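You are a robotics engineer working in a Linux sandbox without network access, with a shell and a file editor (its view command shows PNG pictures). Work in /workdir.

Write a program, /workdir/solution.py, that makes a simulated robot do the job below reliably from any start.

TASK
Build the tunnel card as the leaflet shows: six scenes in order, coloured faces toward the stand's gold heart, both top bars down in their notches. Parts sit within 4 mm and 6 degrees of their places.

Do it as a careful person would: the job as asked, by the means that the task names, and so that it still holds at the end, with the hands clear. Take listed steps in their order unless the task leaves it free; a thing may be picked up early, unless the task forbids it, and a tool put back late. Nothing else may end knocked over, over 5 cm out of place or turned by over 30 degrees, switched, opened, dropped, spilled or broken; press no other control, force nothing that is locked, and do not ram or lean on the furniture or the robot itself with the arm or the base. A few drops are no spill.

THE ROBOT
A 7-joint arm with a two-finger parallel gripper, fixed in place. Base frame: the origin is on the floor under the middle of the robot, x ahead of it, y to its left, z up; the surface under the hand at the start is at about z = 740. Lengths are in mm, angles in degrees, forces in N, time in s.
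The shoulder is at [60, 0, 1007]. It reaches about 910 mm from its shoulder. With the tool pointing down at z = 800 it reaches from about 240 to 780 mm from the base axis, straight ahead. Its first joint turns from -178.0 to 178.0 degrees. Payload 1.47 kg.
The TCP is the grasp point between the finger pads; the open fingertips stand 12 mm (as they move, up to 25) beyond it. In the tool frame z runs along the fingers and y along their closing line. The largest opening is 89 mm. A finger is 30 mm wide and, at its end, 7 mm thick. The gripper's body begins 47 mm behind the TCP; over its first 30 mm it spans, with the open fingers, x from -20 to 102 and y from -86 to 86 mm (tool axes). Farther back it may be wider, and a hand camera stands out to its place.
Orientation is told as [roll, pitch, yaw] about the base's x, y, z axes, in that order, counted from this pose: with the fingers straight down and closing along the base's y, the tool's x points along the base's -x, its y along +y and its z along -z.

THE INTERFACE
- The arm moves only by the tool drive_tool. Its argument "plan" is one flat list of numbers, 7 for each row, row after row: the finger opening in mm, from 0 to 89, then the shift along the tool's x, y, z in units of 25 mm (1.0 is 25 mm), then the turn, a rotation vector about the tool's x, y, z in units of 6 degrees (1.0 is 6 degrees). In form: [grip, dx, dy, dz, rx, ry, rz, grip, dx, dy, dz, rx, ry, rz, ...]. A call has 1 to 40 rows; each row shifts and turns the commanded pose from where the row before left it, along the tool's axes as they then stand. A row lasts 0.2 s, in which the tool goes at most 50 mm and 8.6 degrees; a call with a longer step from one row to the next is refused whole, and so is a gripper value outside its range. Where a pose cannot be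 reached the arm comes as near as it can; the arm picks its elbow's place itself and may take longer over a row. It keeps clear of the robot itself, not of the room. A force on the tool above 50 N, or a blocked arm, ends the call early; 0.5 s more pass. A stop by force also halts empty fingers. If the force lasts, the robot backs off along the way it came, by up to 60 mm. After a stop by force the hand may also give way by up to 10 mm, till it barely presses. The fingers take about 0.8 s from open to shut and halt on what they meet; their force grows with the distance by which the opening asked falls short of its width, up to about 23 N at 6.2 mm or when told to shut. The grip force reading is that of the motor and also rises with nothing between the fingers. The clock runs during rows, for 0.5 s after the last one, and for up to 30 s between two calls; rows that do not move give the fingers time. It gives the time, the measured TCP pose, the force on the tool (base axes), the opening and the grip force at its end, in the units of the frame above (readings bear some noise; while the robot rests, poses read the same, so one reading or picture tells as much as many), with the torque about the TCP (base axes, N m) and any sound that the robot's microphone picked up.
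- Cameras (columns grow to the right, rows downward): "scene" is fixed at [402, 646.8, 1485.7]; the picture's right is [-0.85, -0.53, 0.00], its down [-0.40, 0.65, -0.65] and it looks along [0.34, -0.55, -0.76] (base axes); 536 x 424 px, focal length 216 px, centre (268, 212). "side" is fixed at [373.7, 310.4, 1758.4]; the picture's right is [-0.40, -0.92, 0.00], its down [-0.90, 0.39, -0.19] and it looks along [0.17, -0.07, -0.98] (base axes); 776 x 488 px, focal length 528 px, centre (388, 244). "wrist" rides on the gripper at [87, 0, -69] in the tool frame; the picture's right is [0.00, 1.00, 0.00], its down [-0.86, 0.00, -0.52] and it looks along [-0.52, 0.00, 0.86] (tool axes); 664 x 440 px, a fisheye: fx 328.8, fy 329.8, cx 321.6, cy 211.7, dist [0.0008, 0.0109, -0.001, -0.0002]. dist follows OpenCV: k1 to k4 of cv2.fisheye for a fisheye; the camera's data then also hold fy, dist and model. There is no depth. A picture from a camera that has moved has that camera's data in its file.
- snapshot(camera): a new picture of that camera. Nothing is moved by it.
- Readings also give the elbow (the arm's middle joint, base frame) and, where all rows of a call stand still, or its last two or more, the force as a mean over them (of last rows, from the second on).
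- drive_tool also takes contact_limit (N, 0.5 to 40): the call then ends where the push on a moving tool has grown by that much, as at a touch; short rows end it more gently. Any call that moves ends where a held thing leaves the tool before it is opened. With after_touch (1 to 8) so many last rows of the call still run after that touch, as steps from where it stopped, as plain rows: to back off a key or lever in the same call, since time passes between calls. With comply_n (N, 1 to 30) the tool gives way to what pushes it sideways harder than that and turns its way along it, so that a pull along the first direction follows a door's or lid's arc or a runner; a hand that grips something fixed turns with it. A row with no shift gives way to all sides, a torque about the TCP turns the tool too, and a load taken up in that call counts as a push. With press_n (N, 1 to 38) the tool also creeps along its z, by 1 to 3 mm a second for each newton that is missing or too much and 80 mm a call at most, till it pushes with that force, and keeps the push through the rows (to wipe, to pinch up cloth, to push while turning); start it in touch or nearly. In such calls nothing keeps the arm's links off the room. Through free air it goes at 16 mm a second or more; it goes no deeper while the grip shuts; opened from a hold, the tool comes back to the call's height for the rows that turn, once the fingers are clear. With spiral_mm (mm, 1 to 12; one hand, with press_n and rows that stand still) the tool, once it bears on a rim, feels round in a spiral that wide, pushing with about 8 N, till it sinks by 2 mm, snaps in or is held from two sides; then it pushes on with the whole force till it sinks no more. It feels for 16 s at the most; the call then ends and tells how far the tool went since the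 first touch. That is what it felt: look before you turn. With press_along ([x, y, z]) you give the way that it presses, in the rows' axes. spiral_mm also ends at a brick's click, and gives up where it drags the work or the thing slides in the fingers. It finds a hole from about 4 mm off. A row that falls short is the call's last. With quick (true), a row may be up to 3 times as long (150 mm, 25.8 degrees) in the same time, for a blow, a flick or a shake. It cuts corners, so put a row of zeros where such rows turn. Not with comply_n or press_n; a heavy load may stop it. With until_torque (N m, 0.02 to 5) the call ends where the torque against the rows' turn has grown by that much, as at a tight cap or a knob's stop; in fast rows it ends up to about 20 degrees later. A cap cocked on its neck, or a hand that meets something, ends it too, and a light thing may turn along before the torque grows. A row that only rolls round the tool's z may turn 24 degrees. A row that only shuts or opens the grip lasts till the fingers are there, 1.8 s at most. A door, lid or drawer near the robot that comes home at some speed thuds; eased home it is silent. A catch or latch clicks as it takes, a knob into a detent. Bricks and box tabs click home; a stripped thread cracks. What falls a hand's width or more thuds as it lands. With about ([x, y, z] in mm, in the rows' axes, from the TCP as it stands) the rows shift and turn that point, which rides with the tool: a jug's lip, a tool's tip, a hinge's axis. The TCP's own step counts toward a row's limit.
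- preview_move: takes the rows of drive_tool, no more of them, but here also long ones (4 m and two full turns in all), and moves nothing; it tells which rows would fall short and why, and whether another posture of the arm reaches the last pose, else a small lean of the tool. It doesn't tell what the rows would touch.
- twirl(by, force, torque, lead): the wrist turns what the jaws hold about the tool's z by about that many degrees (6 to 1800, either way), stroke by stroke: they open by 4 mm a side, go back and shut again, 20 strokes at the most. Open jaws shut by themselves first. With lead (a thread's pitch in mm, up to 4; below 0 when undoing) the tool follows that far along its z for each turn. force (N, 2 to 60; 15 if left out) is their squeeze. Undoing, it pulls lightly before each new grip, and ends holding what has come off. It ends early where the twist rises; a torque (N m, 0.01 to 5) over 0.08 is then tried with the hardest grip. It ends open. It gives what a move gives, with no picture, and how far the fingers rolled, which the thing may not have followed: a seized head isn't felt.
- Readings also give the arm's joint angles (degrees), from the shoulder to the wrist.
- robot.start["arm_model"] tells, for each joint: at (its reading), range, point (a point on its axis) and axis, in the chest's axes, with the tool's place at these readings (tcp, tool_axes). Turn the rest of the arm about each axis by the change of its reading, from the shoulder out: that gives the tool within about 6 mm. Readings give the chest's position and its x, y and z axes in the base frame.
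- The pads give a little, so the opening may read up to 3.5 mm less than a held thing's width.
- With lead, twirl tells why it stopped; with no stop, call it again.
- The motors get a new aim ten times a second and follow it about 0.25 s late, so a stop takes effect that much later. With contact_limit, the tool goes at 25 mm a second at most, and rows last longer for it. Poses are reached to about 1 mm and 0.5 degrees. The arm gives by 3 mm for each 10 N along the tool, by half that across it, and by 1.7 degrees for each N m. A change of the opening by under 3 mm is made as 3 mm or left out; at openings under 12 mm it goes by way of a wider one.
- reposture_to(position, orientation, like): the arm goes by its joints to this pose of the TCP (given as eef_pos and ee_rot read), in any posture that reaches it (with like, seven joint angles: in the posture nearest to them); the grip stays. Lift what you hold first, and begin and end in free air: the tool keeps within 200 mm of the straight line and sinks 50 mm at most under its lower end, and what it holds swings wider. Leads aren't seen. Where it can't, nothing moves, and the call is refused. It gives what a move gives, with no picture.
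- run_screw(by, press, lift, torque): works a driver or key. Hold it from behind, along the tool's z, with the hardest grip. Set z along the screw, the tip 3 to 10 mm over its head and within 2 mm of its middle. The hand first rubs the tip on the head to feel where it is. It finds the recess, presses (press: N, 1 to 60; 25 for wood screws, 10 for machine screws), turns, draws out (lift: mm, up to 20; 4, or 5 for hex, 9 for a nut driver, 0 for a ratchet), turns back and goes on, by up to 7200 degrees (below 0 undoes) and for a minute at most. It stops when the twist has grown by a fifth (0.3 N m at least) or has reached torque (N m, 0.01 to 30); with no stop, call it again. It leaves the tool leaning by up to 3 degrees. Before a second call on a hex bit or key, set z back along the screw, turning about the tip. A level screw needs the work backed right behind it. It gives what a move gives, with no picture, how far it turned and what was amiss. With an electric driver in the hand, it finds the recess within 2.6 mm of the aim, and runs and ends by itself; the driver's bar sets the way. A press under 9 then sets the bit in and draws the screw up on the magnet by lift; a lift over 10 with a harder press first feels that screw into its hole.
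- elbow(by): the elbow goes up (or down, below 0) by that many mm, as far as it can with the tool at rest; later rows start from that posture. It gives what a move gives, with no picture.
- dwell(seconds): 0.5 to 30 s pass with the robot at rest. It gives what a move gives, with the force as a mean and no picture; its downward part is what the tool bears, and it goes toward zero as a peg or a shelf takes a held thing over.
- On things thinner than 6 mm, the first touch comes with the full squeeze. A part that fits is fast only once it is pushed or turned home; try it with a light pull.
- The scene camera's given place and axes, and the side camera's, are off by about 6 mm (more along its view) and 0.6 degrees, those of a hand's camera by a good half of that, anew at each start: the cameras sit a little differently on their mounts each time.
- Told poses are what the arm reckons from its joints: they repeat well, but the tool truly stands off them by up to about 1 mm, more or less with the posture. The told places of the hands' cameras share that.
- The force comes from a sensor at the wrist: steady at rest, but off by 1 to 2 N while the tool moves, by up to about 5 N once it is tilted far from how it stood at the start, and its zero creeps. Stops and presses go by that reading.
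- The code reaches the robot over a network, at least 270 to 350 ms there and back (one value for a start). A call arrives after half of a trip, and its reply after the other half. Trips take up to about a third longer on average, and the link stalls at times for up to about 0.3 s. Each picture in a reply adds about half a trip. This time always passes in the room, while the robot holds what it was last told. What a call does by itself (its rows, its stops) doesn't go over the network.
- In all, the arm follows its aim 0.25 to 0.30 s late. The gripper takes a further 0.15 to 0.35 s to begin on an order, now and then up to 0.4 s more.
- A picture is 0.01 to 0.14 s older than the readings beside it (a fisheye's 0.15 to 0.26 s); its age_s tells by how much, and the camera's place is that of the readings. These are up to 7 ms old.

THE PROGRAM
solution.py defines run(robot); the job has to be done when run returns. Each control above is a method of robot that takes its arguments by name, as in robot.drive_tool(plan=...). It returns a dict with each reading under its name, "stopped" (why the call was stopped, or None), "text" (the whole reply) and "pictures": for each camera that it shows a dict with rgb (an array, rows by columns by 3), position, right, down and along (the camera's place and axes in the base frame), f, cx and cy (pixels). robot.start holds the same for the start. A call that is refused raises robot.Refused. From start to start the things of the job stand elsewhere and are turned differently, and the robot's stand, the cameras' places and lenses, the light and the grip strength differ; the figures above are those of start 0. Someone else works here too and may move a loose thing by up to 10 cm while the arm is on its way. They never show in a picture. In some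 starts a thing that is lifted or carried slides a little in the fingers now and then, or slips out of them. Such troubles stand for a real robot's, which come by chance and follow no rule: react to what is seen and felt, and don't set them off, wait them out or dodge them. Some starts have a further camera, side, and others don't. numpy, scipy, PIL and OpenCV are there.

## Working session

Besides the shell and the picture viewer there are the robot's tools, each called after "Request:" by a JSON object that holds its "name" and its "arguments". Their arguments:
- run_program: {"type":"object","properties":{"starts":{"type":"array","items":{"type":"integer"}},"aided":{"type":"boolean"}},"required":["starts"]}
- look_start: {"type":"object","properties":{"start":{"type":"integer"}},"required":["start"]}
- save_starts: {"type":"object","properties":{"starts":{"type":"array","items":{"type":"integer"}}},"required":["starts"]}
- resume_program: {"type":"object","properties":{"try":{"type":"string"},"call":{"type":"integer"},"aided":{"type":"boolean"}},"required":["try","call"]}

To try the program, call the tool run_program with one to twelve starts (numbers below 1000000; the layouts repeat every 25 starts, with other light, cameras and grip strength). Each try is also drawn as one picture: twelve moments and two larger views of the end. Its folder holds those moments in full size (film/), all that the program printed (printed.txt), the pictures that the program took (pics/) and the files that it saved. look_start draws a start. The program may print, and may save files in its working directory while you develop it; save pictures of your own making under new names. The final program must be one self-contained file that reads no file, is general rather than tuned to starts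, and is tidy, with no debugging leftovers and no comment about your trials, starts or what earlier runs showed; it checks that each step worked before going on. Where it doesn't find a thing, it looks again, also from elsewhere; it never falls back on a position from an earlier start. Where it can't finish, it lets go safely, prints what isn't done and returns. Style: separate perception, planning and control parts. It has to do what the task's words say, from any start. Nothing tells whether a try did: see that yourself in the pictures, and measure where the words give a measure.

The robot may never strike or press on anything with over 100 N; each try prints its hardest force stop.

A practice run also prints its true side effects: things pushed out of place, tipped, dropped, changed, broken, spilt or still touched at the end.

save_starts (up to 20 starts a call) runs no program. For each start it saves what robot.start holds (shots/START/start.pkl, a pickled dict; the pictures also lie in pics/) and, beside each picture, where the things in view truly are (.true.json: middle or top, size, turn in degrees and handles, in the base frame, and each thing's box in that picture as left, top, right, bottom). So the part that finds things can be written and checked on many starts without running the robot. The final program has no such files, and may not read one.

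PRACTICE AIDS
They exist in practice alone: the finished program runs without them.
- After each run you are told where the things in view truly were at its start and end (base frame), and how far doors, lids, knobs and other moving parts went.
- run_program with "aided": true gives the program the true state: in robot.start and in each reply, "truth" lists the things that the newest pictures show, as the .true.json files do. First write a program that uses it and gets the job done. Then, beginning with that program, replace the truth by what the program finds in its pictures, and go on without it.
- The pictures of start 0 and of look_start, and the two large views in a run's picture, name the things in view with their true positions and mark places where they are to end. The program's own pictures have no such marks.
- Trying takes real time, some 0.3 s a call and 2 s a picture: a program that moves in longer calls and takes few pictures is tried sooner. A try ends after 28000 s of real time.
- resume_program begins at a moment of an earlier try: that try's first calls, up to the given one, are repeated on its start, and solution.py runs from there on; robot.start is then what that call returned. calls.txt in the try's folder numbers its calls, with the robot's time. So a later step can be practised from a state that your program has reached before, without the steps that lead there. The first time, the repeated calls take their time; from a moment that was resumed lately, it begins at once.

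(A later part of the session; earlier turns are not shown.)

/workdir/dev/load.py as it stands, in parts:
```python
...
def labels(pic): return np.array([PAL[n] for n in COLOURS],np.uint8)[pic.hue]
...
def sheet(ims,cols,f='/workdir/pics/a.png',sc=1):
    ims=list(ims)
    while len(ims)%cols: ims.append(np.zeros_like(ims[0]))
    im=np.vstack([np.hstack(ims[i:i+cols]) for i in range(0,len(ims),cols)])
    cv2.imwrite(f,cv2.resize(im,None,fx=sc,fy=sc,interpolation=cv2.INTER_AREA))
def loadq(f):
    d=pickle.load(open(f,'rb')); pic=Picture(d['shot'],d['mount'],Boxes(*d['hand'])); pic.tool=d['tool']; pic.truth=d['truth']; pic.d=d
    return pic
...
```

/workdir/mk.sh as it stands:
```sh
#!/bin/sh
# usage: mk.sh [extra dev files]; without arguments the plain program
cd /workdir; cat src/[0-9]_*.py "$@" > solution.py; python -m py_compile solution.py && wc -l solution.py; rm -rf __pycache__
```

```bash
cd /workdir && cat src/5_control.py
```

```text
# ======================================================================================
# Control
# ======================================================================================


class Setback(Exception):
    """A step did not work, and the scene has to be looked at again."""


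class Arm:
    """The arm with its gripper and its hand camera."""

    def __init__(self, robot):
        self.robot, self.mount = robot, np.eye(4)
        self._read(robot.start)
        self.aim, self.opening = self.pose, self.width

    def _read(self, reply):
        tilt = Rotation.from_euler("xyz", reply["ee_rot"], degrees=True).as_matrix()
        self.pose, self.width = frame(reply["eef_pos"], tilt) @ TOOL_DOWN, reply["gripper_width"]

    def _rows(self, poses):
        steps = [inv(before) @ pose for before, pose in zip([self.aim] + poses, poses)]
        return [float(value) for step in steps
                for value in (self.opening, *step[:3, 3] / 25, *rotation_vector(step[:3, :3]) / 6)]

    def _path(self, waypoints, step, angle):
        return [pose for start, goal in zip([self.aim, *waypoints], waypoints)
                for pose in interpolate(start, goal, step, angle)]

    def _drive(self, poses, **options):
        for first in range(0, len(poses), 40):
            rows = poses[first:first + 40]
            reply = self.robot.drive_tool(plan=self._rows(rows), **options)
            self._read(reply)
            self.aim = self.pose if reply["stopped"] else rows[-1]
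            if reply["stopped"]:
                return reply["stopped"]
        return None

    def move(self, *waypoints, step=30.0, **options):
        """Goes through the waypoints by steps of this length, and tells why it stopped early, if it did."""
        stop = self._drive(self._path(waypoints, step, min(7.0, step)) + [waypoints[-1]], **options)
        distance, angle = difference(self.pose, self.aim)
        if distance > 6 or angle > 4:
            self.aim = self.pose
            return "the arm fell short"
        # The next move makes up for half of the error: all of it would feed the joints' friction back as noise.
        self.aim = halfway(self.aim, self.pose)
        return stop

    def reaches(self, *waypoints):
        return "would fall short" not in self.robot.preview_move(plan=self._rows(self._path(waypoints, 500, 90)))

    def settle(self, goal):
        """Creeps up on a pose close by."""
        for _ in range(4):
            distance, angle = difference(self.pose, goal)
            if (distance < 0.7 and angle < 0.35) or self.move(goal, step=5):
                break

    def set_opening(self, opening):
        if opening != self.opening:
            self.opening = opening
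            self._drive([self.aim])

    def rest(self, seconds):
        self._read(self.robot.dwell(seconds=seconds))

    def reposture(self, pose):
        """Goes to a pose by the joints, elbow up."""
        heading = stance(pose)[3]
        angles = Rotation.from_matrix((pose @ TOOL_DOWN)[:3, :3]).as_euler("xyz", degrees=True)
        like = [bearing(pose[:3, 3]), 0, 0, 110, 0, 70, bearing(pose[:3, 3]) - heading]
        self._read(self.robot.reposture_to(position=pose[:3, 3].tolist(), orientation=angles.tolist(),
                                           like=[float(angle) for angle in like]))
        self.aim = self.pose

    def picture(self, load):
        shot = self.robot.snapshot(camera="wrist")["pictures"]["wrist"]
        return Picture(shot, self.mount, load.placed(self.pose))


class Hand:
    """Moves the tool among the things, with or without a part in its fingers."""

    def __init__(self, arm, planner):
        self.arm, self.planner = arm, planner
        self.part = None          # the part that is held
        self.hold = None          # its pose in the tool frame
        self.grip = None

    def load(self, hand=hand_shape):
        shape = hand(self.arm.width)
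        return shape if self.part is None else shape + self.part.shape.placed(self.hold)

    def picture(self):
        return self.arm.picture(self.load(lambda opening: finger_shape(opening) + GRIPPER_BODY))

    def check_hold(self, stop=None):
        """Raises a setback if the part is gone from the fingers."""
        if self.part is not None and (self.arm.width < 0.4 * self.grip.width or "left the tool" in (stop or "")):
            self.arm.rest(1.0)
            if self.arm.width < 0.4 * self.grip.width:
                self.part = None
                raise Setback("it slipped out of the fingers")
            return True
        return False

    def feel(self, *waypoints, step=2.0, **options):
        """Goes on until a touch, and tells whether there was one."""
        options = options or {"contact_limit": 7}
        stop = self.arm.move(*waypoints, step=step, **options)
        if self.check_hold(stop):
            return self.feel(*waypoints[-1:], step=step, **options)
        return stop is not None

    def move(self, *waypoints, step=25.0, **options):
        stop = self.arm.move(*waypoints, step=step, **options)
        if self.check_hold(stop):
            raise Setback("it moved in the fingers")
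        if stop:
            raise Setback("the hand was held up on its way")

    def travel(self, goal):
        """Goes up, over everything and down to a pose."""
        route = self.planner.route(self.arm.aim, goal, self.load())
        if not self.arm.reaches(*route, goal):
            raise Setback("the way is out of reach")
        if difference(self.arm.aim, route[0])[0] > 1:
            self.move(route[0])
        self.move(*route[1:])
        if difference(route[-1], goal)[0] > 1:
            self.move(goal, step=5, contact_limit=8)

    def look(self, spot, heading, lean, distance):
        """A picture of a spot in a list, which is empty if no such view can be reached."""
        view = self.planner.viewpoint(spot, heading, np.array(lean, float), distance, self.load())
        if view is None or not self.arm.reaches(*self.planner.route(self.arm.aim, view, self.load()), view):
            return []
        self.travel(view)
        return [self.picture()]

    def grasp(self, part, transfer):
        grip, pick = transfer.grip, transfer.pick
        before = backed_off(pick, grip.depth + 12)
        self.arm.set_opening(grip.opening)
        self.travel(before)
        self.arm.settle(before)
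        self.feel(pick, step=4)
        short = carry(inv(self.arm.pose), pick[:3, 3])
        if short[2] > 0.4 * grip.depth:
            self.move(before, step=8)
            raise Setback("the fingers met something before they were round it")
        self.arm.set_opening(0)
        self.arm.rest(0.5)
        if self.arm.width < 0.4 * grip.width or (self.arm.width > grip.width + 2.5 and not is_scoop(grip)):
            self.withdraw(grip.opening, grip.depth + 12)
            raise Setback("the fingers did not get hold of it")
        self.part, self.grip, self.hold = part, grip, shift(short[0], 0, short[2]) @ inv(grip.in_part)

    def lift(self):
        """Draws the part out gently, then raises it over everything."""
        top = self.planner.above_all(self.arm.aim, self.load(), 15)
        self.move(raised(self.arm.aim, 25), step=8)
        self.move(max(top, self.arm.aim, key=lambda pose: pose[2, 3]), step=20)
        if self.arm.width > self.grip.width + 2.5:
            raise Setback("it sits askew in the fingers")

    def slide(self, poses):
        """Presses the shut fingertips down at the first pose, and keeps that up along the others."""
        self.arm.set_opening(0)
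        self.travel(raised(poses[0], 20))
        if self.feel(raised(poses[0], -8), contact_limit=3):
            level = (self.arm.aim - poses[0])[2, 3]
            self.feel(*[raised(pose, level) for pose in poses], step=6, press_n=5, press_along=(-poses[0][2, :3]).tolist())
        self.move(raised(self.arm.aim, 25), step=8)

    def withdraw(self, opening, distance):
        self.arm.set_opening(opening)
        self.arm.rest(0.5)
        self.move(backed_off(self.arm.aim, distance), step=8)

    def let_go(self):
        part, self.part = self.part, None
        part.pose = self.arm.pose @ self.hold
        self.withdraw(self.grip.width + RELEASE_PLAY, self.grip.depth + 20)


class Builder:
    """Does the job step by step, and checks each step."""

    def __init__(self, robot):
        self.robot, self.scene, self.arm = robot, Scene(), Arm(robot)
        self.planner = Planner(self.scene, robot.start)
        self.hand = Hand(self.arm, self.planner)
        self.corner_offset = None     # how the held card's corner showed when it was gripped
        self.failed = []              # tool poses that were tried on a fallen part

    # ---- Looking

    def find_board(self):
        pictures = [Picture(shot) for shot in self.robot.start["pictures"].values()]
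        for direction in (30, 0, 60, -30, None):
            found = find_board(pictures)
            if found is not None and np.abs(found[1] - 2 * BOARD_HALF).max() < 50:
                return self.scene.set_board(found[0])
            if direction is not None:
                self.arm.reposture(turn(z=direction) @ tool_at((420, 0, 1150), 130))
                pictures += [self.hand.picture(), Picture(self.robot.snapshot(camera="scene")["pictures"]["scene"])]
        raise Setback("the board with the kit is not seen")

    def overview(self, *offsets):
        """Pictures from high up, at these offsets along the board."""
        pictures = []
        for offset in offsets:
            spot = carry(self.scene.board.pose, (20, offset, 20))
            pictures += self.hand.look(spot, bearing(spot) + 125, -15 * self.scene.board.pose[:2, 0], 320)
        return pictures

    def views_of_stand(self):
        stand = self.scene.stand.pose
        return [picture for heading, lean in ((90, (0, 0)), (90, (0, -28)), (0, (-28, 0)), (0, (0, 0)), (-90, (0, 0)))
                for picture in self.hand.look(carry(stand, (0, 0, 20)), bearing(stand[:3, 3]) + heading, lean, 160)]

    def survey(self):
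        """Finds the board, the stand and the cards, and calibrates the hand camera on them."""
        scene = self.scene
        self.find_board()
        scene.lay_out()
        scene.stand.pose = scene.board.pose
        self.arm.reposture(tool_at(carry(scene.board.pose, (-60, 0, 330)), bearing(scene.board.pose[:3, 3]) + 125))
        self.arm.set_opening(0)
        wide = self.overview(0, -200, 200)
        fit = search_stand(scene, wide)
        if fit is None:
            raise Setback("the stand is not seen")
        scene.set_stand(fit.pose)
        close = self.views_of_stand()
        self.arm.mount = calibrate(scene, wide + close)
        fits = [track_stand(scene, [picture], scene.stand.pose) for picture in close + wide[:1]]
        if not all(is_sound(fit) and difference(fit.pose, scene.stand.pose)[0] < 1.5 for fit in fits):
            raise Setback("the views of the stand do not agree")
        if not shows_heart(scene, wide + close, scene.stand.pose):
            scene.set_stand(scene.stand.pose @ turn(z=180))
            if not shows_heart(scene, wide + close, scene.stand.pose):
                raise Setback("the stand's heart is not seen")
        scene.lay_out()
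        identify_cards(scene, wide)

    def find_stand(self):
        if not any(update_stand(self.scene, self.overview(offset)) for offset in (0, -120, 120)):
            raise Setback("the stand is not seen")

    def confirm(self, part):
        """Looks at a part that is expected upright, and tells whether it is there."""
        if part.pose is None or angle_between(part.pose[:3, 1], Z) > 10:
            return False
        pictures = []
        for lean in (22, 38 if part.is_card else -22):
            spot = carry(part.pose, (0, part.half[1] / 3, 0))
            front = part.pose[:2, 2] * -np.sign(part.pose[:2, 2] @ spot[:2])
            heading = (bearing(front) + 180 - bearing(spot)) % 180 - 90 + bearing(spot)
            pictures += self.hand.look(spot, heading, lean * front, part.half[1] + 95)
            update_stand(self.scene, pictures[-1:])
            if part.seated and lean == 22:
                continue
            fit = fit_standing(self.scene, part, pictures)
            if is_sound(fit, doubt=1.5):
                part.pose = fit.pose
                return True
        return False

    def search(self, part):
        """Finds a part that may lie or lean anywhere."""
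        part.pose, part.seated = None, False
        wide = self.overview(200, 0, -200)
        update_stand(self.scene, wide)
        spot = find_roughly(self.scene, part, wide)
        for offset in (0, 35, -35):
            if spot is None:
                break
            pictures = []
            for heading in bearing(spot) + offset + np.array([-105, -10, 105]):
                pictures += self.hand.look(spot, heading, turn(z=heading)[:2, 0] * 15, 170)
            pictures += self.hand.look(spot, bearing(spot) + offset + 90, -unit(spot[:2]) * 35, 170)
            fit = fit_anyhow(self.scene, part, pictures)
            if is_sound(fit, hits=60):
                part.pose = fit.pose
                return
            spot = None if fit is None else fit.pose[:3, 3]
        raise Setback("it is not seen well enough")

    def is_home(self, part):
        return any(distance < 3 and angle < 4.5
                   for distance, angle in (difference(part.pose, seat.pose) for seat in seats(self.scene, part)))

    def see_corner(self, picture):
        """The held card's pose as believed, and where its outer corner is seen and expected."""
        card, pose = self.hand.part, self.arm.pose @ self.hand.hold
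        return pose, find_held_corner(picture, card, pose), picture.project(carry(pose, outer_corner(picture, card, pose)))

    def note_corner(self):
        """Notes how a card just gripped shows in the picture, to tell later whether it has slid."""
        self.corner_offset = None
        if self.hand.part.is_card and not is_scoop(self.hand.grip):
            _, seen, expected = self.see_corner(self.hand.picture())
            if seen is not None and abs(seen[1] - expected[1]) < 12:
                self.corner_offset = seen - expected

    def held_pose(self, picture, spread):
        """The held card's pose as a picture shows it, and by how many pixels that differs from the belief."""
        pose, seen, expected = self.see_corner(picture)
        if seen is None:
            return pose, 0.0
        pivot = carry(inv(self.hand.hold), (0, 0, 15))
        return (fit_held(picture, self.hand.part, pose, seen - self.corner_offset, spread, pivot),
                abs((seen - self.corner_offset - expected)[1]))

    def has_slid_far(self):
        if self.corner_offset is None:
            return False
        pose, moved = self.held_pose(self.hand.picture(), SINKING_SPREAD)
        return moved > 2.2 and not 0 < (self.arm.pose @ self.hand.hold - pose)[2, 3] < 12

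    # ---- Handling

    def choose_transfer(self, part, away_from=None):
        """The best transfer that the arm can make and that has not failed before; None if there is none."""
        planned = TransferPlanner(self.planner, part, away_from=away_from).transfers(straightened(part))
        untried = (transfer for transfer in planned if not self.has_failed(transfer.pick))
        for transfer in islice(untried, 25):
            hand = hand_shape(transfer.grip.opening)
            before = backed_off(transfer.pick, transfer.grip.depth + 12)
            goal = transfer.place.pose @ transfer.grip.in_part
            load = hand + part.shape.placed(inv(transfer.grip.in_part))
            if self.arm.reaches(*self.planner.route(self.arm.aim, before, hand), before, transfer.pick,
                                *self.planner.route(transfer.pick, goal, load), goal):
                return transfer
        return None

    def has_failed(self, pose):
        return any(distance < 12 and angle < 12 for distance, angle in (difference(pose, other) for other in self.failed))

    def hover_over(self, place):
        """Brings the held part over a place, and gives the place as it is by then: the stand may have moved."""
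        hand, scene = self.hand, self.scene
        if place.fitting not in (GROOVE, NOTCHES):
            hand.travel(raised(place.pose @ inv(hand.hold), place.fitting.hover))
            return place
        seat, seen = inv(scene.stand.pose) @ place.pose, False
        for _ in range(8):
            stand = scene.stand.pose
            hover = raised(stand @ seat @ inv(hand.hold), place.fitting.hover)
            low = norm((self.arm.aim - hover)[:2, 3]) < 8 and difference(self.arm.aim, hover)[1] < 4
            if low:
                hand.move(hover, step=5, contact_limit=8)
            else:
                hand.travel(self.planner.route(self.arm.aim, hover, hand.load())[-1])
            picture = hand.picture()
            if self.corner_offset is not None:
                hand.hold = inv(self.arm.pose) @ self.held_pose(picture, HELD_SPREAD)[0]
            if not update_stand(scene, [picture]) and not seen:
                self.find_stand()
                seen = True
            elif low and difference(stand, scene.stand.pose)[0] < 4:
                return place._replace(pose=scene.stand.pose @ seat)
        raise Setback("the stand does not keep still")

    def put(self, part, place):
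        """Lowers the held part into a place and lets go once it is in."""
        fitting, heights = place.fitting, []
        for along, across in fitting.offsets:
            if not heights or fitting in (GROOVE, NOTCHES):
                place = self.hover_over(place)
            goal = place.pose @ shift(along, 0, across) @ inv(self.hand.hold)
            self.arm.settle(raised(goal, fitting.hover))
            touched = self.hand.feel(raised(goal, fitting.stop))
            heights.append((self.arm.pose - goal)[2, 3])
            if not touched or heights[-1] < max(fitting.depth - 6, max(heights) - 0.65 * fitting.depth):
                self.hand.let_go()
                part.pose, part.seated = place.pose, fitting in (GROOVE, NOTCHES)
                return
            self.hand.move(raised(self.arm.aim, fitting.hover - heights[-1]), step=8)
        raise Setback("it does not go into its place")

    def carry_out(self, part, transfer):
        origin = part.pose
        self.failed.append(transfer.pick)
        self.hand.grasp(part, transfer)
        if suits_seat(transfer.grip):
            self.failed.pop()
        part.pose, part.seated = None, False
        self.note_corner()
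        try:
            self.hand.lift()
            if self.has_slid_far():
                self.hand.feel(raised(transfer.pick, -5), step=3)
                self.hand.let_go()
                raise Setback("it slid in the fingers and was put back")
        except Setback:
            part.pose = origin if self.hand.part is None else None
            raise
        self.put(part, transfer.place)

    def free_hand(self):
        """Puts down what the hand still holds, as gently as it can."""
        part = self.hand.part
        if part is None:
            return
        try:
            grip = self.hand.grip._replace(in_part=inv(self.hand.hold))
            best = TransferPlanner(self.planner, part).best_place(grip, self.arm.aim)
            if best is not None:
                self.put(part, best[1])
        except Setback:
            pass
        if self.hand.part is not None:
            self.hand.feel(raised(self.arm.aim, self.scene.level - self.arm.aim[2, 3]), step=4)
            self.hand.let_go()

    def locate(self, part):
        if not self.confirm(part):
            self.search(part)

    def clear_way_to(self, part):
        """Puts a waiting part out of the way of a fallen one, and tells whether there was one to move."""
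        blocker = find_blocker(self.planner, part)
        if blocker is None:
            return False
        self.locate(blocker)
        transfer = self.choose_transfer(blocker, away_from=part)
        if transfer is not None:
            self.carry_out(blocker, transfer)
            self.locate(blocker)
        return transfer is not None

    def drag(self, part):
        """Slides a part that offers no grip toward where it will."""
        untried = (poses for poses in drags(self.planner, part) if not self.has_failed(poses[0]))
        for poses in islice(untried, 25):
            before = raised(poses[0], 20)
            if self.arm.reaches(*self.planner.route(self.arm.aim, before, hand_shape(0)), *poses):
                self.failed.append(poses[0])
                self.hand.slide(poses)
                part.pose = None
                return
        raise Setback("no way to take it is found")

    def install(self, part):
        """Works on a part until it is seen in its seat; tells whether it is."""
        setbacks = 0
        for _ in range(30):
            try:
                self.free_hand()
                self.locate(part)
                part.seated = self.is_home(part)
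                if part.seated:
                    part.pose = self.scene.stand.pose @ part.seat
                    return True
                transfer = self.choose_transfer(part)
                if transfer is not None:
                    self.carry_out(part, transfer)
                elif not self.clear_way_to(part):
                    self.drag(part)
            except Setback as setback:
                setbacks += 1
                print(f"{part.name}: {setback}")
                if setbacks > 8:
                    break
        return False

    def build(self):
        for _ in range(3):
            try:
                self.survey()
                break
            except Setback as setback:
                print(setback)
        else:
            return
        for part in self.scene.parts:
            if not self.install(part):
                break
        self.free_hand()
        self.overview(0)


def run(robot):
    builder = Builder(robot)
    builder.build()
    missing = [part.name for part in builder.scene.parts if not part.seated]
    print("Not done: " + ", ".join(missing) if missing else "The tunnel card is built.")
```

```bash
cd /workdir && cat dev/hooks.py dev/res.py dev/load.py && ./mk.sh dev/hooks.py
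```

```text
# ---------------- practice hooks (never part of the final program)
import pickle as _pk, builtins as _bi, traceback as _tb, time as _tm
np.set_printoptions(suppress=True, legacy='1.25', linewidth=200, precision=1)
_LOG = open('log.txt', 'w'); _S = {'n': 0, 't': 0, 'truth': None}
def log(*a): _bi.print(f"[{_S['t']:6.1f}]", *a, file=_LOG, flush=True)
def print(*a): log('PRINT', *a); _bi.print(*a)
def _six(T): return None if T is None else np.r_[T[:3, 3], rotation_vector(T[:3, :3])]
_read0 = Arm._read
def _read(self, reply):
    _read0(self, reply); _S['t'] = reply['time']; _S['truth'] = reply.get('truth') or _S['truth']
    if reply.get('stopped'): log('  stop', stance(self.pose), reply['stopped'][:70], reply['contact_force'], 'w', self.width)
Arm._read = _read
def _picture(self, load):
    r = self.robot.snapshot(camera='wrist'); shot = r['pictures']['wrist']; _S['n'] += 1
    pic = Picture(shot, self.mount, load.placed(self.pose)); pic.n = _S['n']
    sc = _S['b'].scene
    state = {b.name: (b.pose, getattr(b, 'seated', None)) for b in [sc.board, sc.stand] + sc.parts}
    if SAVE: _pk.dump(dict(shot=shot, mount=self.mount, hand=(pic.hand.centre, pic.hand.axes, pic.hand.half), tool=self.pose, state=state, truth=r.get('truth'), hold=_S['b'].hand.hold), open(f"p{_S['n']:03d}.pkl", 'wb'))
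    log('  pic', _S['n'], stance(self.pose)); return pic
Arm.picture = _picture
def _fmt(v):
    if isinstance(v, Fit): return f"Fit({_six(v.pose)} hits {v.hits} miss {v.misses} doubt {v.doubt[:3].max():.2f})"
    if isinstance(v, Transfer): return f"T(depth {v.grip.depth:.0f} open {v.grip.opening:.0f} scoop {difference(v.grip.in_part, v.grip.at_pick)[1]:.0f} at {v.grip.in_part[:2, 3]} pick {stance(v.pick)} -> hover {v.place.fitting.hover} {_six(v.place.pose)})"
    if isinstance(v, Body): return v.name
    if isinstance(v, np.ndarray) and v.shape == (4, 4): return str(_six(v))
    if isinstance(v, (list, tuple)): return '[' + ','.join(_fmt(x) for x in v[:6]) + ']'
    if isinstance(v, Picture): return f"p{getattr(v, 'n', '')}"
    if isinstance(v, (Scene, Builder, Hand, Arm, Planner, Boxes)): return ''
    if isinstance(v, float): return f"{v:.1f}"
    return str(v)[:60]
def _trace(owner, name, args=True):
    f = owner[name] if isinstance(owner, dict) else getattr(owner, name)
    def g(*a, **k):
        t = _tm.process_time(); r = f(*a, **k)
        log(name, ' '.join(_fmt(x) for x in a if not isinstance(x, (np.ndarray, Transfer, Place))) if args else '', '=>', _fmt(r), f"({_tm.process_time() - t:.1f}s)" if _tm.process_time() - t > 2 else ''); return r
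    if isinstance(owner, dict): owner[name] = g
    else: setattr(owner, name, g)
for _n in ('track_stand', 'search_stand', 'fit_standing', 'fit_anyhow', 'calibrate', 'find_roughly', 'face_evidence', 'notch_evidence', 'find_blocker'): _trace(globals(), _n)
for _n in ('choose_transfer', 'held_pose', 'is_home'): _trace(Builder, _n)
_trace(Hand, 'feel', False)
_slide0 = Hand.slide
def _slide(self, poses): log('slide', stance(poses[0]), '->', stance(poses[-1])[:3]); _slide0(self, poses)
Hand.slide = _slide
_drive0 = Arm._drive
def _drive(self, poses, **o):
    r = _drive0(self, poses, **o)
    if VERBOSE: log('    drive', len(poses), 'err', (self.pose - poses[-1])[:3, 3].round(2), rotation_vector(self.pose[:3, :3] @ poses[-1][:3, :3].T).round(2), 'w', self.width)
    return r
Arm._drive = _drive
VERBOSE = False
_init0 = Builder.__init__
def _init(self, robot): _S['b'] = self; _init0(self, robot)
Builder.__init__ = _init
_run0 = run
def run(robot):
    try: _run0(robot)
    except Exception as e: log(_tb.format_exc()); _bi.print('CRASH', repr(e)[:100])
SAVE = True
import sys,glob,re
for d in sorted(glob.glob(f'/workdir/runs/{sys.argv[1]}_*'),key=lambda d:int(d.split('start')[1])):
    L=open(d+'/log.txt').read().splitlines()
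    print(d.split('/')[-1],len([l for l in L if 'pic ' in l]),'pics', len([l for l in L if 'choose_tr' in l]),'transfers', len([l for l in L if l.split('] ')[-1].startswith('feel')]),'feels')
    for l in L:
        if 'PRINT' in l or 'Error' in l: print('   ',l[:150])
import glob,pickle,sys,time
exec(''.join(open(f).read() for f in sorted(glob.glob('/workdir/src/[0-9]_*.py'))))
np.set_printoptions(suppress=True,legacy='1.25',linewidth=160,precision=2)
def tool(p,r): return frame(p,Rotation.from_euler('xyz',r,degrees=True).as_matrix())@TOOL_DOWN
def loadp(f,mount=np.eye(4),w=0):
    d=pickle.load(open(f,'rb')); T=tool(d[1],d[2])
    pic=Picture(d[0],mount,(finger_shape(w)+GRIPPER_BODY).placed(T)); pic.tool=T; pic.truth=d[3] if len(d)>3 else None
    return pic
def six(T): return np.r_[T[:3,3],rotation_vector(T[:3,:3])]
PAL={'walnut':(10,40,70),'teal':(150,150,0),'grey':(128,128,128),'timber':(20,90,160),'navy':(160,0,0),'purple':(200,0,150),'green':(0,160,0),'red':(0,0,255),'pink':(200,150,255),'yellow':(0,255,255)}
def labels(pic): return np.array([PAL[n] for n in COLOURS],np.uint8)[pic.hue]
def draw(pic,boxes,im=None,col=(0,255,255),s=1):
    if im is None: im=cv2.resize(pic.rgb[...,::-1].astype(np.uint8),None,fx=s,fy=s,interpolation=cv2.INTER_CUBIC)
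    P,_=boxes.edge_samples(3.0)
    for u in pic.project(P):
        if np.isfinite(u).all() and abs(u).max()<2000: cv2.circle(im,(int(round((u[0]+.5)*s-.5)),int(round((u[1]+.5)*s-.5))),0,col,-1)
    return im
def sheet(ims,cols,f='/workdir/pics/a.png',sc=1):
    ims=list(ims)
    while len(ims)%cols: ims.append(np.zeros_like(ims[0]))
    im=np.vstack([np.hstack(ims[i:i+cols]) for i in range(0,len(ims),cols)])
    cv2.imwrite(f,cv2.resize(im,None,fx=sc,fy=sc,interpolation=cv2.INTER_AREA))
def loadq(f):
    d=pickle.load(open(f,'rb')); pic=Picture(d['shot'],d['mount'],Boxes(*d['hand'])); pic.tool=d['tool']; pic.truth=d['truth']; pic.d=d
    return pic
def scene_of(pic):
    sc=Scene(); st=pic.d['state']; sc.set_board(st['board'][0]); sc.stand.pose=st['stand'][0]
    for p in sc.parts: p.pose,p.seated=st[p.name]
    return sc,Planner(sc,pickle.load(open('/workdir/shots/0/start.pkl','rb')))
def tell(t): 
    return f"depth {t.grip.depth:.0f} open {t.grip.opening:.0f} scoop {difference(t.grip.in_part,t.grip.at_pick)[1]:.0f} at {t.grip.in_part[:2,3].round(0)} pick {stance(t.pick).round(0)} -> {t.place.fitting[:1]} {stance(t.place.pose@t.grip.in_part).round(0)}"
1649 solution.py
```

Request:
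{"name": "run_program", "arguments": {"starts": [1,3]}}

```text
start 1: the program ran to its end; ended at 940 s after 556 calls; force stops 0; side effects: none; picture: runs/017_start1/film.png
truly, at the start (base frame, mm): sky scene card middle [609.0, 65.0, 801.0], turned -90.0 degrees; mountain scene card middle [563.0, 515.0, 801.0], turned -90.0 degrees; forest scene card middle [654.0, 65.0, 801.0], turned -90.0 degrees; cottage scene card middle [654.0, 515.0, 801.0], turned -90.0 degrees; garden scene card middle [564.0, 65.0, 801.0], turned -90.0 degrees; window scene card middle [605.0, 515.0, 802.0], turned -90.0 degrees; notched top bar middle [487.0, 378.0, 765.0], turned 0.0 degrees; notched top bar middle [487.0, 202.0, 765.0], turned 0.0 degrees; teal work board middle [572.0, 290.0, 752.0], turned -90.0 degrees; grooved card stand middle [632.0, 290.0, 775.0], turned -90.0 degrees
truly, at the end (base frame, mm): sky scene card middle [687.0, 291.0, 823.0], turned -90.0 degrees; mountain scene card middle [665.0, 290.0, 823.0], turned -90.0 degrees; forest scene card middle [643.0, 290.0, 823.0], turned -90.0 degrees; cottage scene card middle [621.0, 290.0, 823.0], turned -90.0 degrees; garden scene card middle [599.0, 290.0, 823.0], turned -90.0 degrees; window scene card middle [577.0, 291.0, 823.0], turned -90.0 degrees; notched top bar middle [632.0, 336.0, 873.0], turned -90.0 degrees; notched top bar middle [632.0, 246.0, 873.0], turned 90.0 degrees; grooved card stand middle [632.0, 290.0, 775.0], turned -90.0 degrees; teal work board middle [572.0, 290.0, 752.0], turned -90.0 degrees
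The tunnel card is built.

start 3: the program ran to its end; ended at 615 s after 397 calls; force stops 0; side effects: none; picture: runs/017_start3/film.png
truly, at the start (base frame, mm): sky scene card middle [609.0, 65.0, 801.0], turned -90.0 degrees; mountain scene card middle [563.0, 515.0, 801.0], turned -90.0 degrees; forest scene card middle [654.0, 65.0, 801.0], turned -90.0 degrees; cottage scene card middle [654.0, 515.0, 801.0], turned -90.0 degrees; garden scene card middle [564.0, 65.0, 801.0], turned -90.0 degrees; window scene card middle [605.0, 515.0, 802.0], turned -90.0 degrees; notched top bar middle [487.0, 378.0, 765.0], turned 0.0 degrees; notched top bar middle [487.0, 202.0, 765.0], turned 0.0 degrees; teal work board middle [572.0, 290.0, 752.0], turned -90.0 degrees; grooved card stand middle [632.0, 290.0, 775.0], turned -90.0 degrees
truly, at the end (base frame, mm): sky scene card middle [687.0, 290.0, 823.0], turned -90.0 degrees; mountain scene card middle [665.0, 290.0, 823.0], turned -90.0 degrees; forest scene card middle [643.0, 290.0, 823.0], turned -90.0 degrees; cottage scene card middle [621.0, 290.0, 823.0], turned -90.0 degrees; garden scene card middle [599.0, 290.0, 823.0], turned -90.0 degrees; window scene card middle [577.0, 290.0, 823.0], turned -90.0 degrees; notched top bar middle [632.0, 335.0, 873.0], turned -90.0 degrees; notched top bar middle [632.0, 245.0, 873.0], turned -90.0 degrees; grooved card stand middle [632.0, 290.0, 775.0], turned -90.0 degrees; teal work board middle [572.0, 290.0, 752.0], turned -90.0 degrees
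The tunnel card is built.
```

```bash
cd /workdir && python dev/res.py 017 && grep -n -E "choose_transfer|PRINT|is_home|find_blocker|slide|fit_anyhow" runs/017_start1/log.txt | cut -c1-220; echo; grep -n -E "choose_transfer|PRINT|find_blocker|slide|fit_anyhow" runs/017_start3/log.txt | cut -c1-220
```

```text
017_start1 94 pics 12 transfers 24 feels
    [ 938.7] PRINT The tunnel card is built.
017_start3 75 pics 8 transfers 16 feels
    [ 614.6] PRINT The tunnel card is built.
24:[  59.3] is_home  sky card => False 
25:[  59.3] choose_transfer  sky card => T(depth 34 open 20 scoop 0 at [-2.4 43.6] pick [606.2  67.8 844.3  89.9  -0.  -15. ] -> hover 44 [686.  290.2 822.9  69.3 -69.3 -69.3]) 
43:[ 113.7] is_home  sky card => True 
48:[ 118.4] is_home  mountain card => False 
49:[ 118.4] choose_transfer  mountain card => T(depth 30 open 20 scoop 0 at [-1.3 47.5] pick [560.9 516.1 848.5  89.8  -0.  -15. ] -> hover 44 [664.3 290.2 822.9  69.3 -69.3 -69.3]) 
67:[ 171.7] is_home  mountain card => True 
71:[ 176.7] is_home  forest card => False 
72:[ 176.7] choose_transfer  forest card => T(depth 34 open 20 scoop 0 at [ 0.  43.3] pick [650.7  65.4 843.9  90.   -0.   -0. ] -> hover 44 [643.1 290.3 822.9  69.2 -69.3 -69.3]) 
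90:[ 230.6] is_home  forest card => True 
95:[ 235.5] is_home  cottage card => False 
96:[ 235.5] choose_transfer  cottage card => T(depth 22 open 20 scoop 0 at [16.1 54.8] pick [650.6 498.9 856.2  90.   -0.  -37. ] -> hover 44 [620.8 290.2 822.9  69.3 -69.3 -69.3]) (2.7s)
114:[ 294.8] is_home  cottage card => True 
118:[ 299.6] is_home  garden card => False 
119:[ 299.6] choose_transfer  garden card => T(depth 34 open 20 scoop 0 at [ 0.  43.3] pick [561.2  65.2 844.2  89.8  -0.   -0. ] -> hover 44 [598.5 290.2 822.9  69.3 -69.3 -69.3]) 
137:[ 354.8] is_home  garden card => True 
142:[ 359.5] is_home  window card => False 
143:[ 359.5] choose_transfer  window card => T(depth 26 open 20 scoop 0 at [13.8 51.5] pick [605.7 500.9 852.8  89.8  -0.1 -30. ] -> hover 44 [576.9 290.2 822.9  69.3 -69.2 -69.2]) (3.0s)
166:[ 428.4] is_home  window card => True 
170:[ 436.1] is_home  right bar => False 
171:[ 436.1] choose_transfer  right bar => T(depth 22 open 24 scoop 0 at [ 0.  19.1] pick [486.4 201.3 783.4  89.9  -0.   -0. ] -> hover 36 [631.7 245.2 872.4   0.1 127.2 127.2]) 
194:[ 534.2] fit_anyhow  right bar [p61,p62,p63,p64] => Fit([631.  243.7 873.3  81.6   0.3  -0.2] hits 228 miss 31 doubt 0.23) (2.5s)
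195:[ 534.2] is_home  right bar => False 
196:[ 534.2] choose_transfer  right bar => T(depth 11 open 24 scoop 0 at [-77.9  23.5] pick [553.1 247.  897.    3.6 -44.8   6.5] -> hover 25 [480.7  65.  764.4  69.3 -69.3 -69.3]) (7.9s)
203:[ 606.0] is_home  right bar => False 
204:[ 606.0] choose_transfer  right bar => T(depth 22 open 24 scoop 0 at [ 0.  19.1] pick [481.   63.8 783.6  89.9  -0.   -0. ] -> hover 36 [631.9 245.  872.4   0.1 127.3 127.3]) 
227:[ 705.4] fit_anyhow  right bar [p73,p74,p75,p76] => Fit([631.2 244.5 873.   89.1   0.1  -0.1] hits 191 miss 23 doubt 0.19) (3.0s)
228:[ 705.4] is_home  right bar => True 
232:[ 717.2] is_home  left bar => False 
233:[ 717.2] choose_transfer  left bar => T(depth 22 open 24 scoop 0 at [ 0.  19.1] pick [486.2 377.6 783.5  90.1  -0.   -0. ] -> hover 36 [ 632.6  334.3  872.4    0.2 -127.2 -127.2]) 
246:[ 771.9] is_home  left bar => False 
247:[ 771.9] choose_transfer  left bar => T(depth 11 open 24 scoop 0 at [77.9 25.9] pick [553.5 336.4 899.3   4.  -45.3   6.7] -> hover 25 [480.8 515.  764.4  69.3 -69.3 -69.3]) (6.3s)
255:[ 831.2] is_home  left bar => False 
256:[ 831.2] choose_transfer  left bar => T(depth 22 open 24 scoop 0 at [ 0.  19.1] pick [479.4 514.5 783.5  90.6  -0.   -0. ] -> hover 36 [630.8 334.4 872.4   0.1 127.2 127.2]) 
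279:[ 931.8] fit_anyhow  left bar [p90,p91,p92,p93] => Fit([630.8 335.8 873.1  90.7   0.2  -0.1] hits 292 miss 27 doubt 0.21) (2.4s)
280:[ 931.8] is_home  left bar => True 
282:[ 938.7] PRINT The tunnel card is built.

25:[  58.4] choose_transfer  sky card => T(depth 34 open 20 scoop 0 at [-2.4 43.6] pick [605.7  68.7 845.4  89.9  -0.  -15. ] -> hover 44 [686.1 290.7 823.9  69.2 -69.4 -69.4]) 
48:[ 113.6] choose_transfer  mountain card => T(depth 30 open 20 scoop 0 at [-1.3 47.5] pick [561.2 517.  849.6  89.7  -0.1 -15. ] -> hover 44 [664.5 290.7 823.9  69.2 -69.4 -69.4]) 
71:[ 171.7] choose_transfer  forest card => T(depth 34 open 20 scoop 0 at [ 0.  43.3] pick [650.8  66.2 844.9  89.9  -0.   -0. ] -> hover 44 [643.2 290.5 823.9  69.2 -69.4 -69.4]) 
95:[ 229.9] choose_transfer  cottage card => T(depth 22 open 20 scoop 0 at [16.1 54.8] pick [650.8 499.6 857.1  89.9  -0.1 -37. ] -> hover 44 [620.5 290.7 823.9  69.2 -69.4 -69.4]) (3.0s)
118:[ 289.1] choose_transfer  garden card => T(depth 34 open 20 scoop 0 at [ 0.  43.3] pick [560.6  65.7 845.9  89.9  -0.   -0. ] -> hover 44 [598.9 290.6 823.9  69.2 -69.4 -69.4]) 
141:[ 344.7] choose_transfer  window card => T(depth 26 open 20 scoop 0 at [13.8 51.5] pick [605.9 501.7 853.7  89.8  -0.1 -30. ] -> hover 44 [577.1 290.6 823.9  69.1 -69.5 -69.5]) (3.1s)
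164:[ 415.8] choose_transfer  right bar => T(depth 22 open 24 scoop 0 at [ 0.  19.1] pick [486.6 202.2 784.4  89.8  -0.   -0. ] -> hover 36 [633.2 245.2 873.4   0.  127.3 127.3]) 
188:[ 504.6] fit_anyhow  right bar [p59,p60,p61,p62] => Fit([630.9 244.8 874.2  88.4  -0.    0.1] hits 202 miss 28 doubt 0.19) (2.7s)
194:[ 515.6] choose_transfer  left bar => T(depth 22 open 24 scoop 0 at [ 0.  19.1] pick [486.4 377.9 784.4  89.9  -0.   -0. ] -> hover 36 [632.9 334.2 873.4   0.1 127.2 127.2]) 
218:[ 607.6] fit_anyhow  left bar [p71,p72,p73,p74] => Fit([631.1 335.1 873.8   0.4 128.  126.2] hits 217 miss 25 doubt 0.18) (2.7s)
221:[ 614.6] PRINT The tunnel card is built.
```

```bash
cd /workdir && sed -n '171,196p;233,247p' runs/017_start1/log.txt | cut -c1-200; cat dev/t9.py
```

```text
[ 436.1] choose_transfer  right bar => T(depth 22 open 24 scoop 0 at [ 0.  19.1] pick [486.4 201.3 783.4  89.9  -0.   -0. ] -> hover 36 [631.7 245.2 872.4   0.1 127.2 127.2]) 
[ 451.9] feel  => False 
[ 465.1]   pic 54 [631.8 244.7 940.6   0.    0.2   0. ]
[ 465.1] track_stand  [p54] => Fit([630.4 290.6 748.4   0.    0.    0.1] hits 73 miss 0 doubt 0.19) 
[ 467.5]   pic 55 [630.  245.9 927.4   0.1   0.2   0. ]
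[ 467.5] track_stand  [p55] => Fit([630.4 290.1 748.4   0.    0.    0.1] hits 78 miss 0 doubt 0.20) 
[ 477.3] feel  => False 
[ 485.4]   pic 56 [630.4 203.6 980.3   0.1  -0.3 -22.1]
[ 485.4] track_stand  [p56] => Fit([630.3 290.7 748.4   0.    0.    0.1] hits 113 miss 0 doubt 0.16) 
[ 490.0]   pic 57 [619.8 283.2 981.3   0.2  -5.8  19.5]
[ 490.0] track_stand  [p57] => Fit([631.1 290.  748.4   0.    0.   -0. ] hits 70 miss 0 doubt 0.29) 
[ 490.0] fit_standing  right bar [p56,p57] => Fit([ 631.6  242.5  873.8   -0.1 -138.9 -114.3] hits 93 miss 16 doubt 0.25) 
[ 497.6]   pic 58 [ 509.1  490.2 1077.   164.5  -14.9    0.1]
[ 502.5]   pic 59 [ 508.1  289.9 1077.4  151.1  -14.9    0. ]
[ 507.1]   pic 60 [ 508.    89.9 1077.9  133.7  -14.9    0.1]
[ 507.1] track_stand  [p58,p59,p60] => Fit([631.9 290.  748.4   0.    0.   -0.1] hits 237 miss 8 doubt 0.16) 
[ 507.1] find_roughly  right bar [p58,p59,p60] => [590.8 250.  873.4] 
[ 517.3]   pic 61 [ 597.6  206.3 1038.4  -82.2    1.9  -14.8]
[ 522.8]   pic 62 [ 618.4  252.1 1041.3   12.6    9.1    0.9]
[ 529.4]   pic 63 [ 564.2  285.  1037.9  127.9   -9.1   11.8]
[ 534.2]   pic 64 [ 500.4  211.6 1012.7  112.9  -32.3  -13.7]
[ 534.2] notch_evidence right bar [p61,p62,p63,p64]  => 0.0 
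[ 534.2] notch_evidence right bar [p61,p62,p63,p64]  => -1.1 
[ 534.2] fit_anyhow  right bar [p61,p62,p63,p64] => Fit([631.  243.7 873.3  81.6   0.3  -0.2] hits 228 miss 31 doubt 0.23) (2.5s)
[ 534.2] is_home  right bar => False 
[ 534.2] choose_transfer  right bar => T(depth 11 open 24 scoop 0 at [-77.9  23.5] pick [553.1 247.  897.    3.6 -44.8   6.5] -> hover 25 [480.7  65.  764.4  69.3 -69.3 -69.3]) (7.9s)
[ 717.2] choose_transfer  left bar => T(depth 22 open 24 scoop 0 at [ 0.  19.1] pick [486.2 377.6 783.5  90.1  -0.   -0. ] -> hover 36 [ 632.6  334.3  872.4    0.2 -127.2 -127.2]) 
[ 736.6] feel  => False 
[ 750.0]   pic 78 [632.  333.6 953.6   0.1  -0.2  -0.1]
[ 750.0] track_stand  [p78] => Fit([630.2 290.4 748.4   0.    0.    0.1] hits 71 miss 0 doubt 0.23) 
[ 750.0] track_stand  [p78] => Fit([630.2 290.4 748.4   0.    0.    0.1] hits 69 miss 0 doubt 0.24) 
[ 753.0]   pic 79 [630.6 334.9 926.7   0.1  -0.2  -0.1]
[ 753.0] track_stand  [p79] => Fit([630.5 290.5 748.4   0.    0.    0. ] hits 68 miss 0 doubt 0.24) 
[ 758.8] feel  => False 
[ 767.3]   pic 80 [630.9 293.9 980.8  -0.1  -0.2 -21.7]
[ 767.3] track_stand  [p80] => Fit([630.3 290.  748.4   0.    0.    0.1] hits 73 miss 0 doubt 0.25) 
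[ 771.9]   pic 81 [610.5 365.1 983.1   0.3 -10.4  15.9]
[ 771.9] track_stand  [p81] => Fit([630.8 289.4 748.4   0.    0.   -0.1] hits 102 miss 0 doubt 0.17) 
[ 771.9] fit_standing  left bar [p80,p81] => Fit([ 631.6  332.8  873.9    0.5 -136.7 -117. ] hits 96 miss 13 doubt 0.27) 
[ 771.9] is_home  left bar => False 
[ 771.9] choose_transfer  left bar => T(depth 11 open 24 scoop 0 at [77.9 25.9] pick [553.5 336.4 899.3   4.  -45.3   6.7] -> hover 25 [480.8 515.  764.4  69.3 -69.3 -69.3]) (6.3s)
exec(open('load.py').read())
ims=[]
for f in sys.argv[1:]:
    p=loadq('../runs/'+f+'.pkl')
    ims.append(p.rgb[...,::-1].astype(np.uint8))
    b=np.clip((p.brightness+1.2)*128,0,255).astype(np.uint8)
    im=cv2.applyColorMap(b,cv2.COLORMAP_JET); im[~p.mask('timber')]//=6; ims.append(im)
sheet(ims,2)
```

```bash
cd /workdir/dev && cat > t12.py <<'E'
exec(open('load.py').read())
ims=[]
for f in sys.argv[2:]:
    p=loadq('../runs/%s/p%03d.pkl'%(sys.argv[1],int(f)))
    ims.append(p.rgb[...,::-1].astype(np.uint8)); ims.append(labels(p))
sheet(ims,2)
E
python t12.py 017_start1 80 81 62
```

```text
(no output)
```

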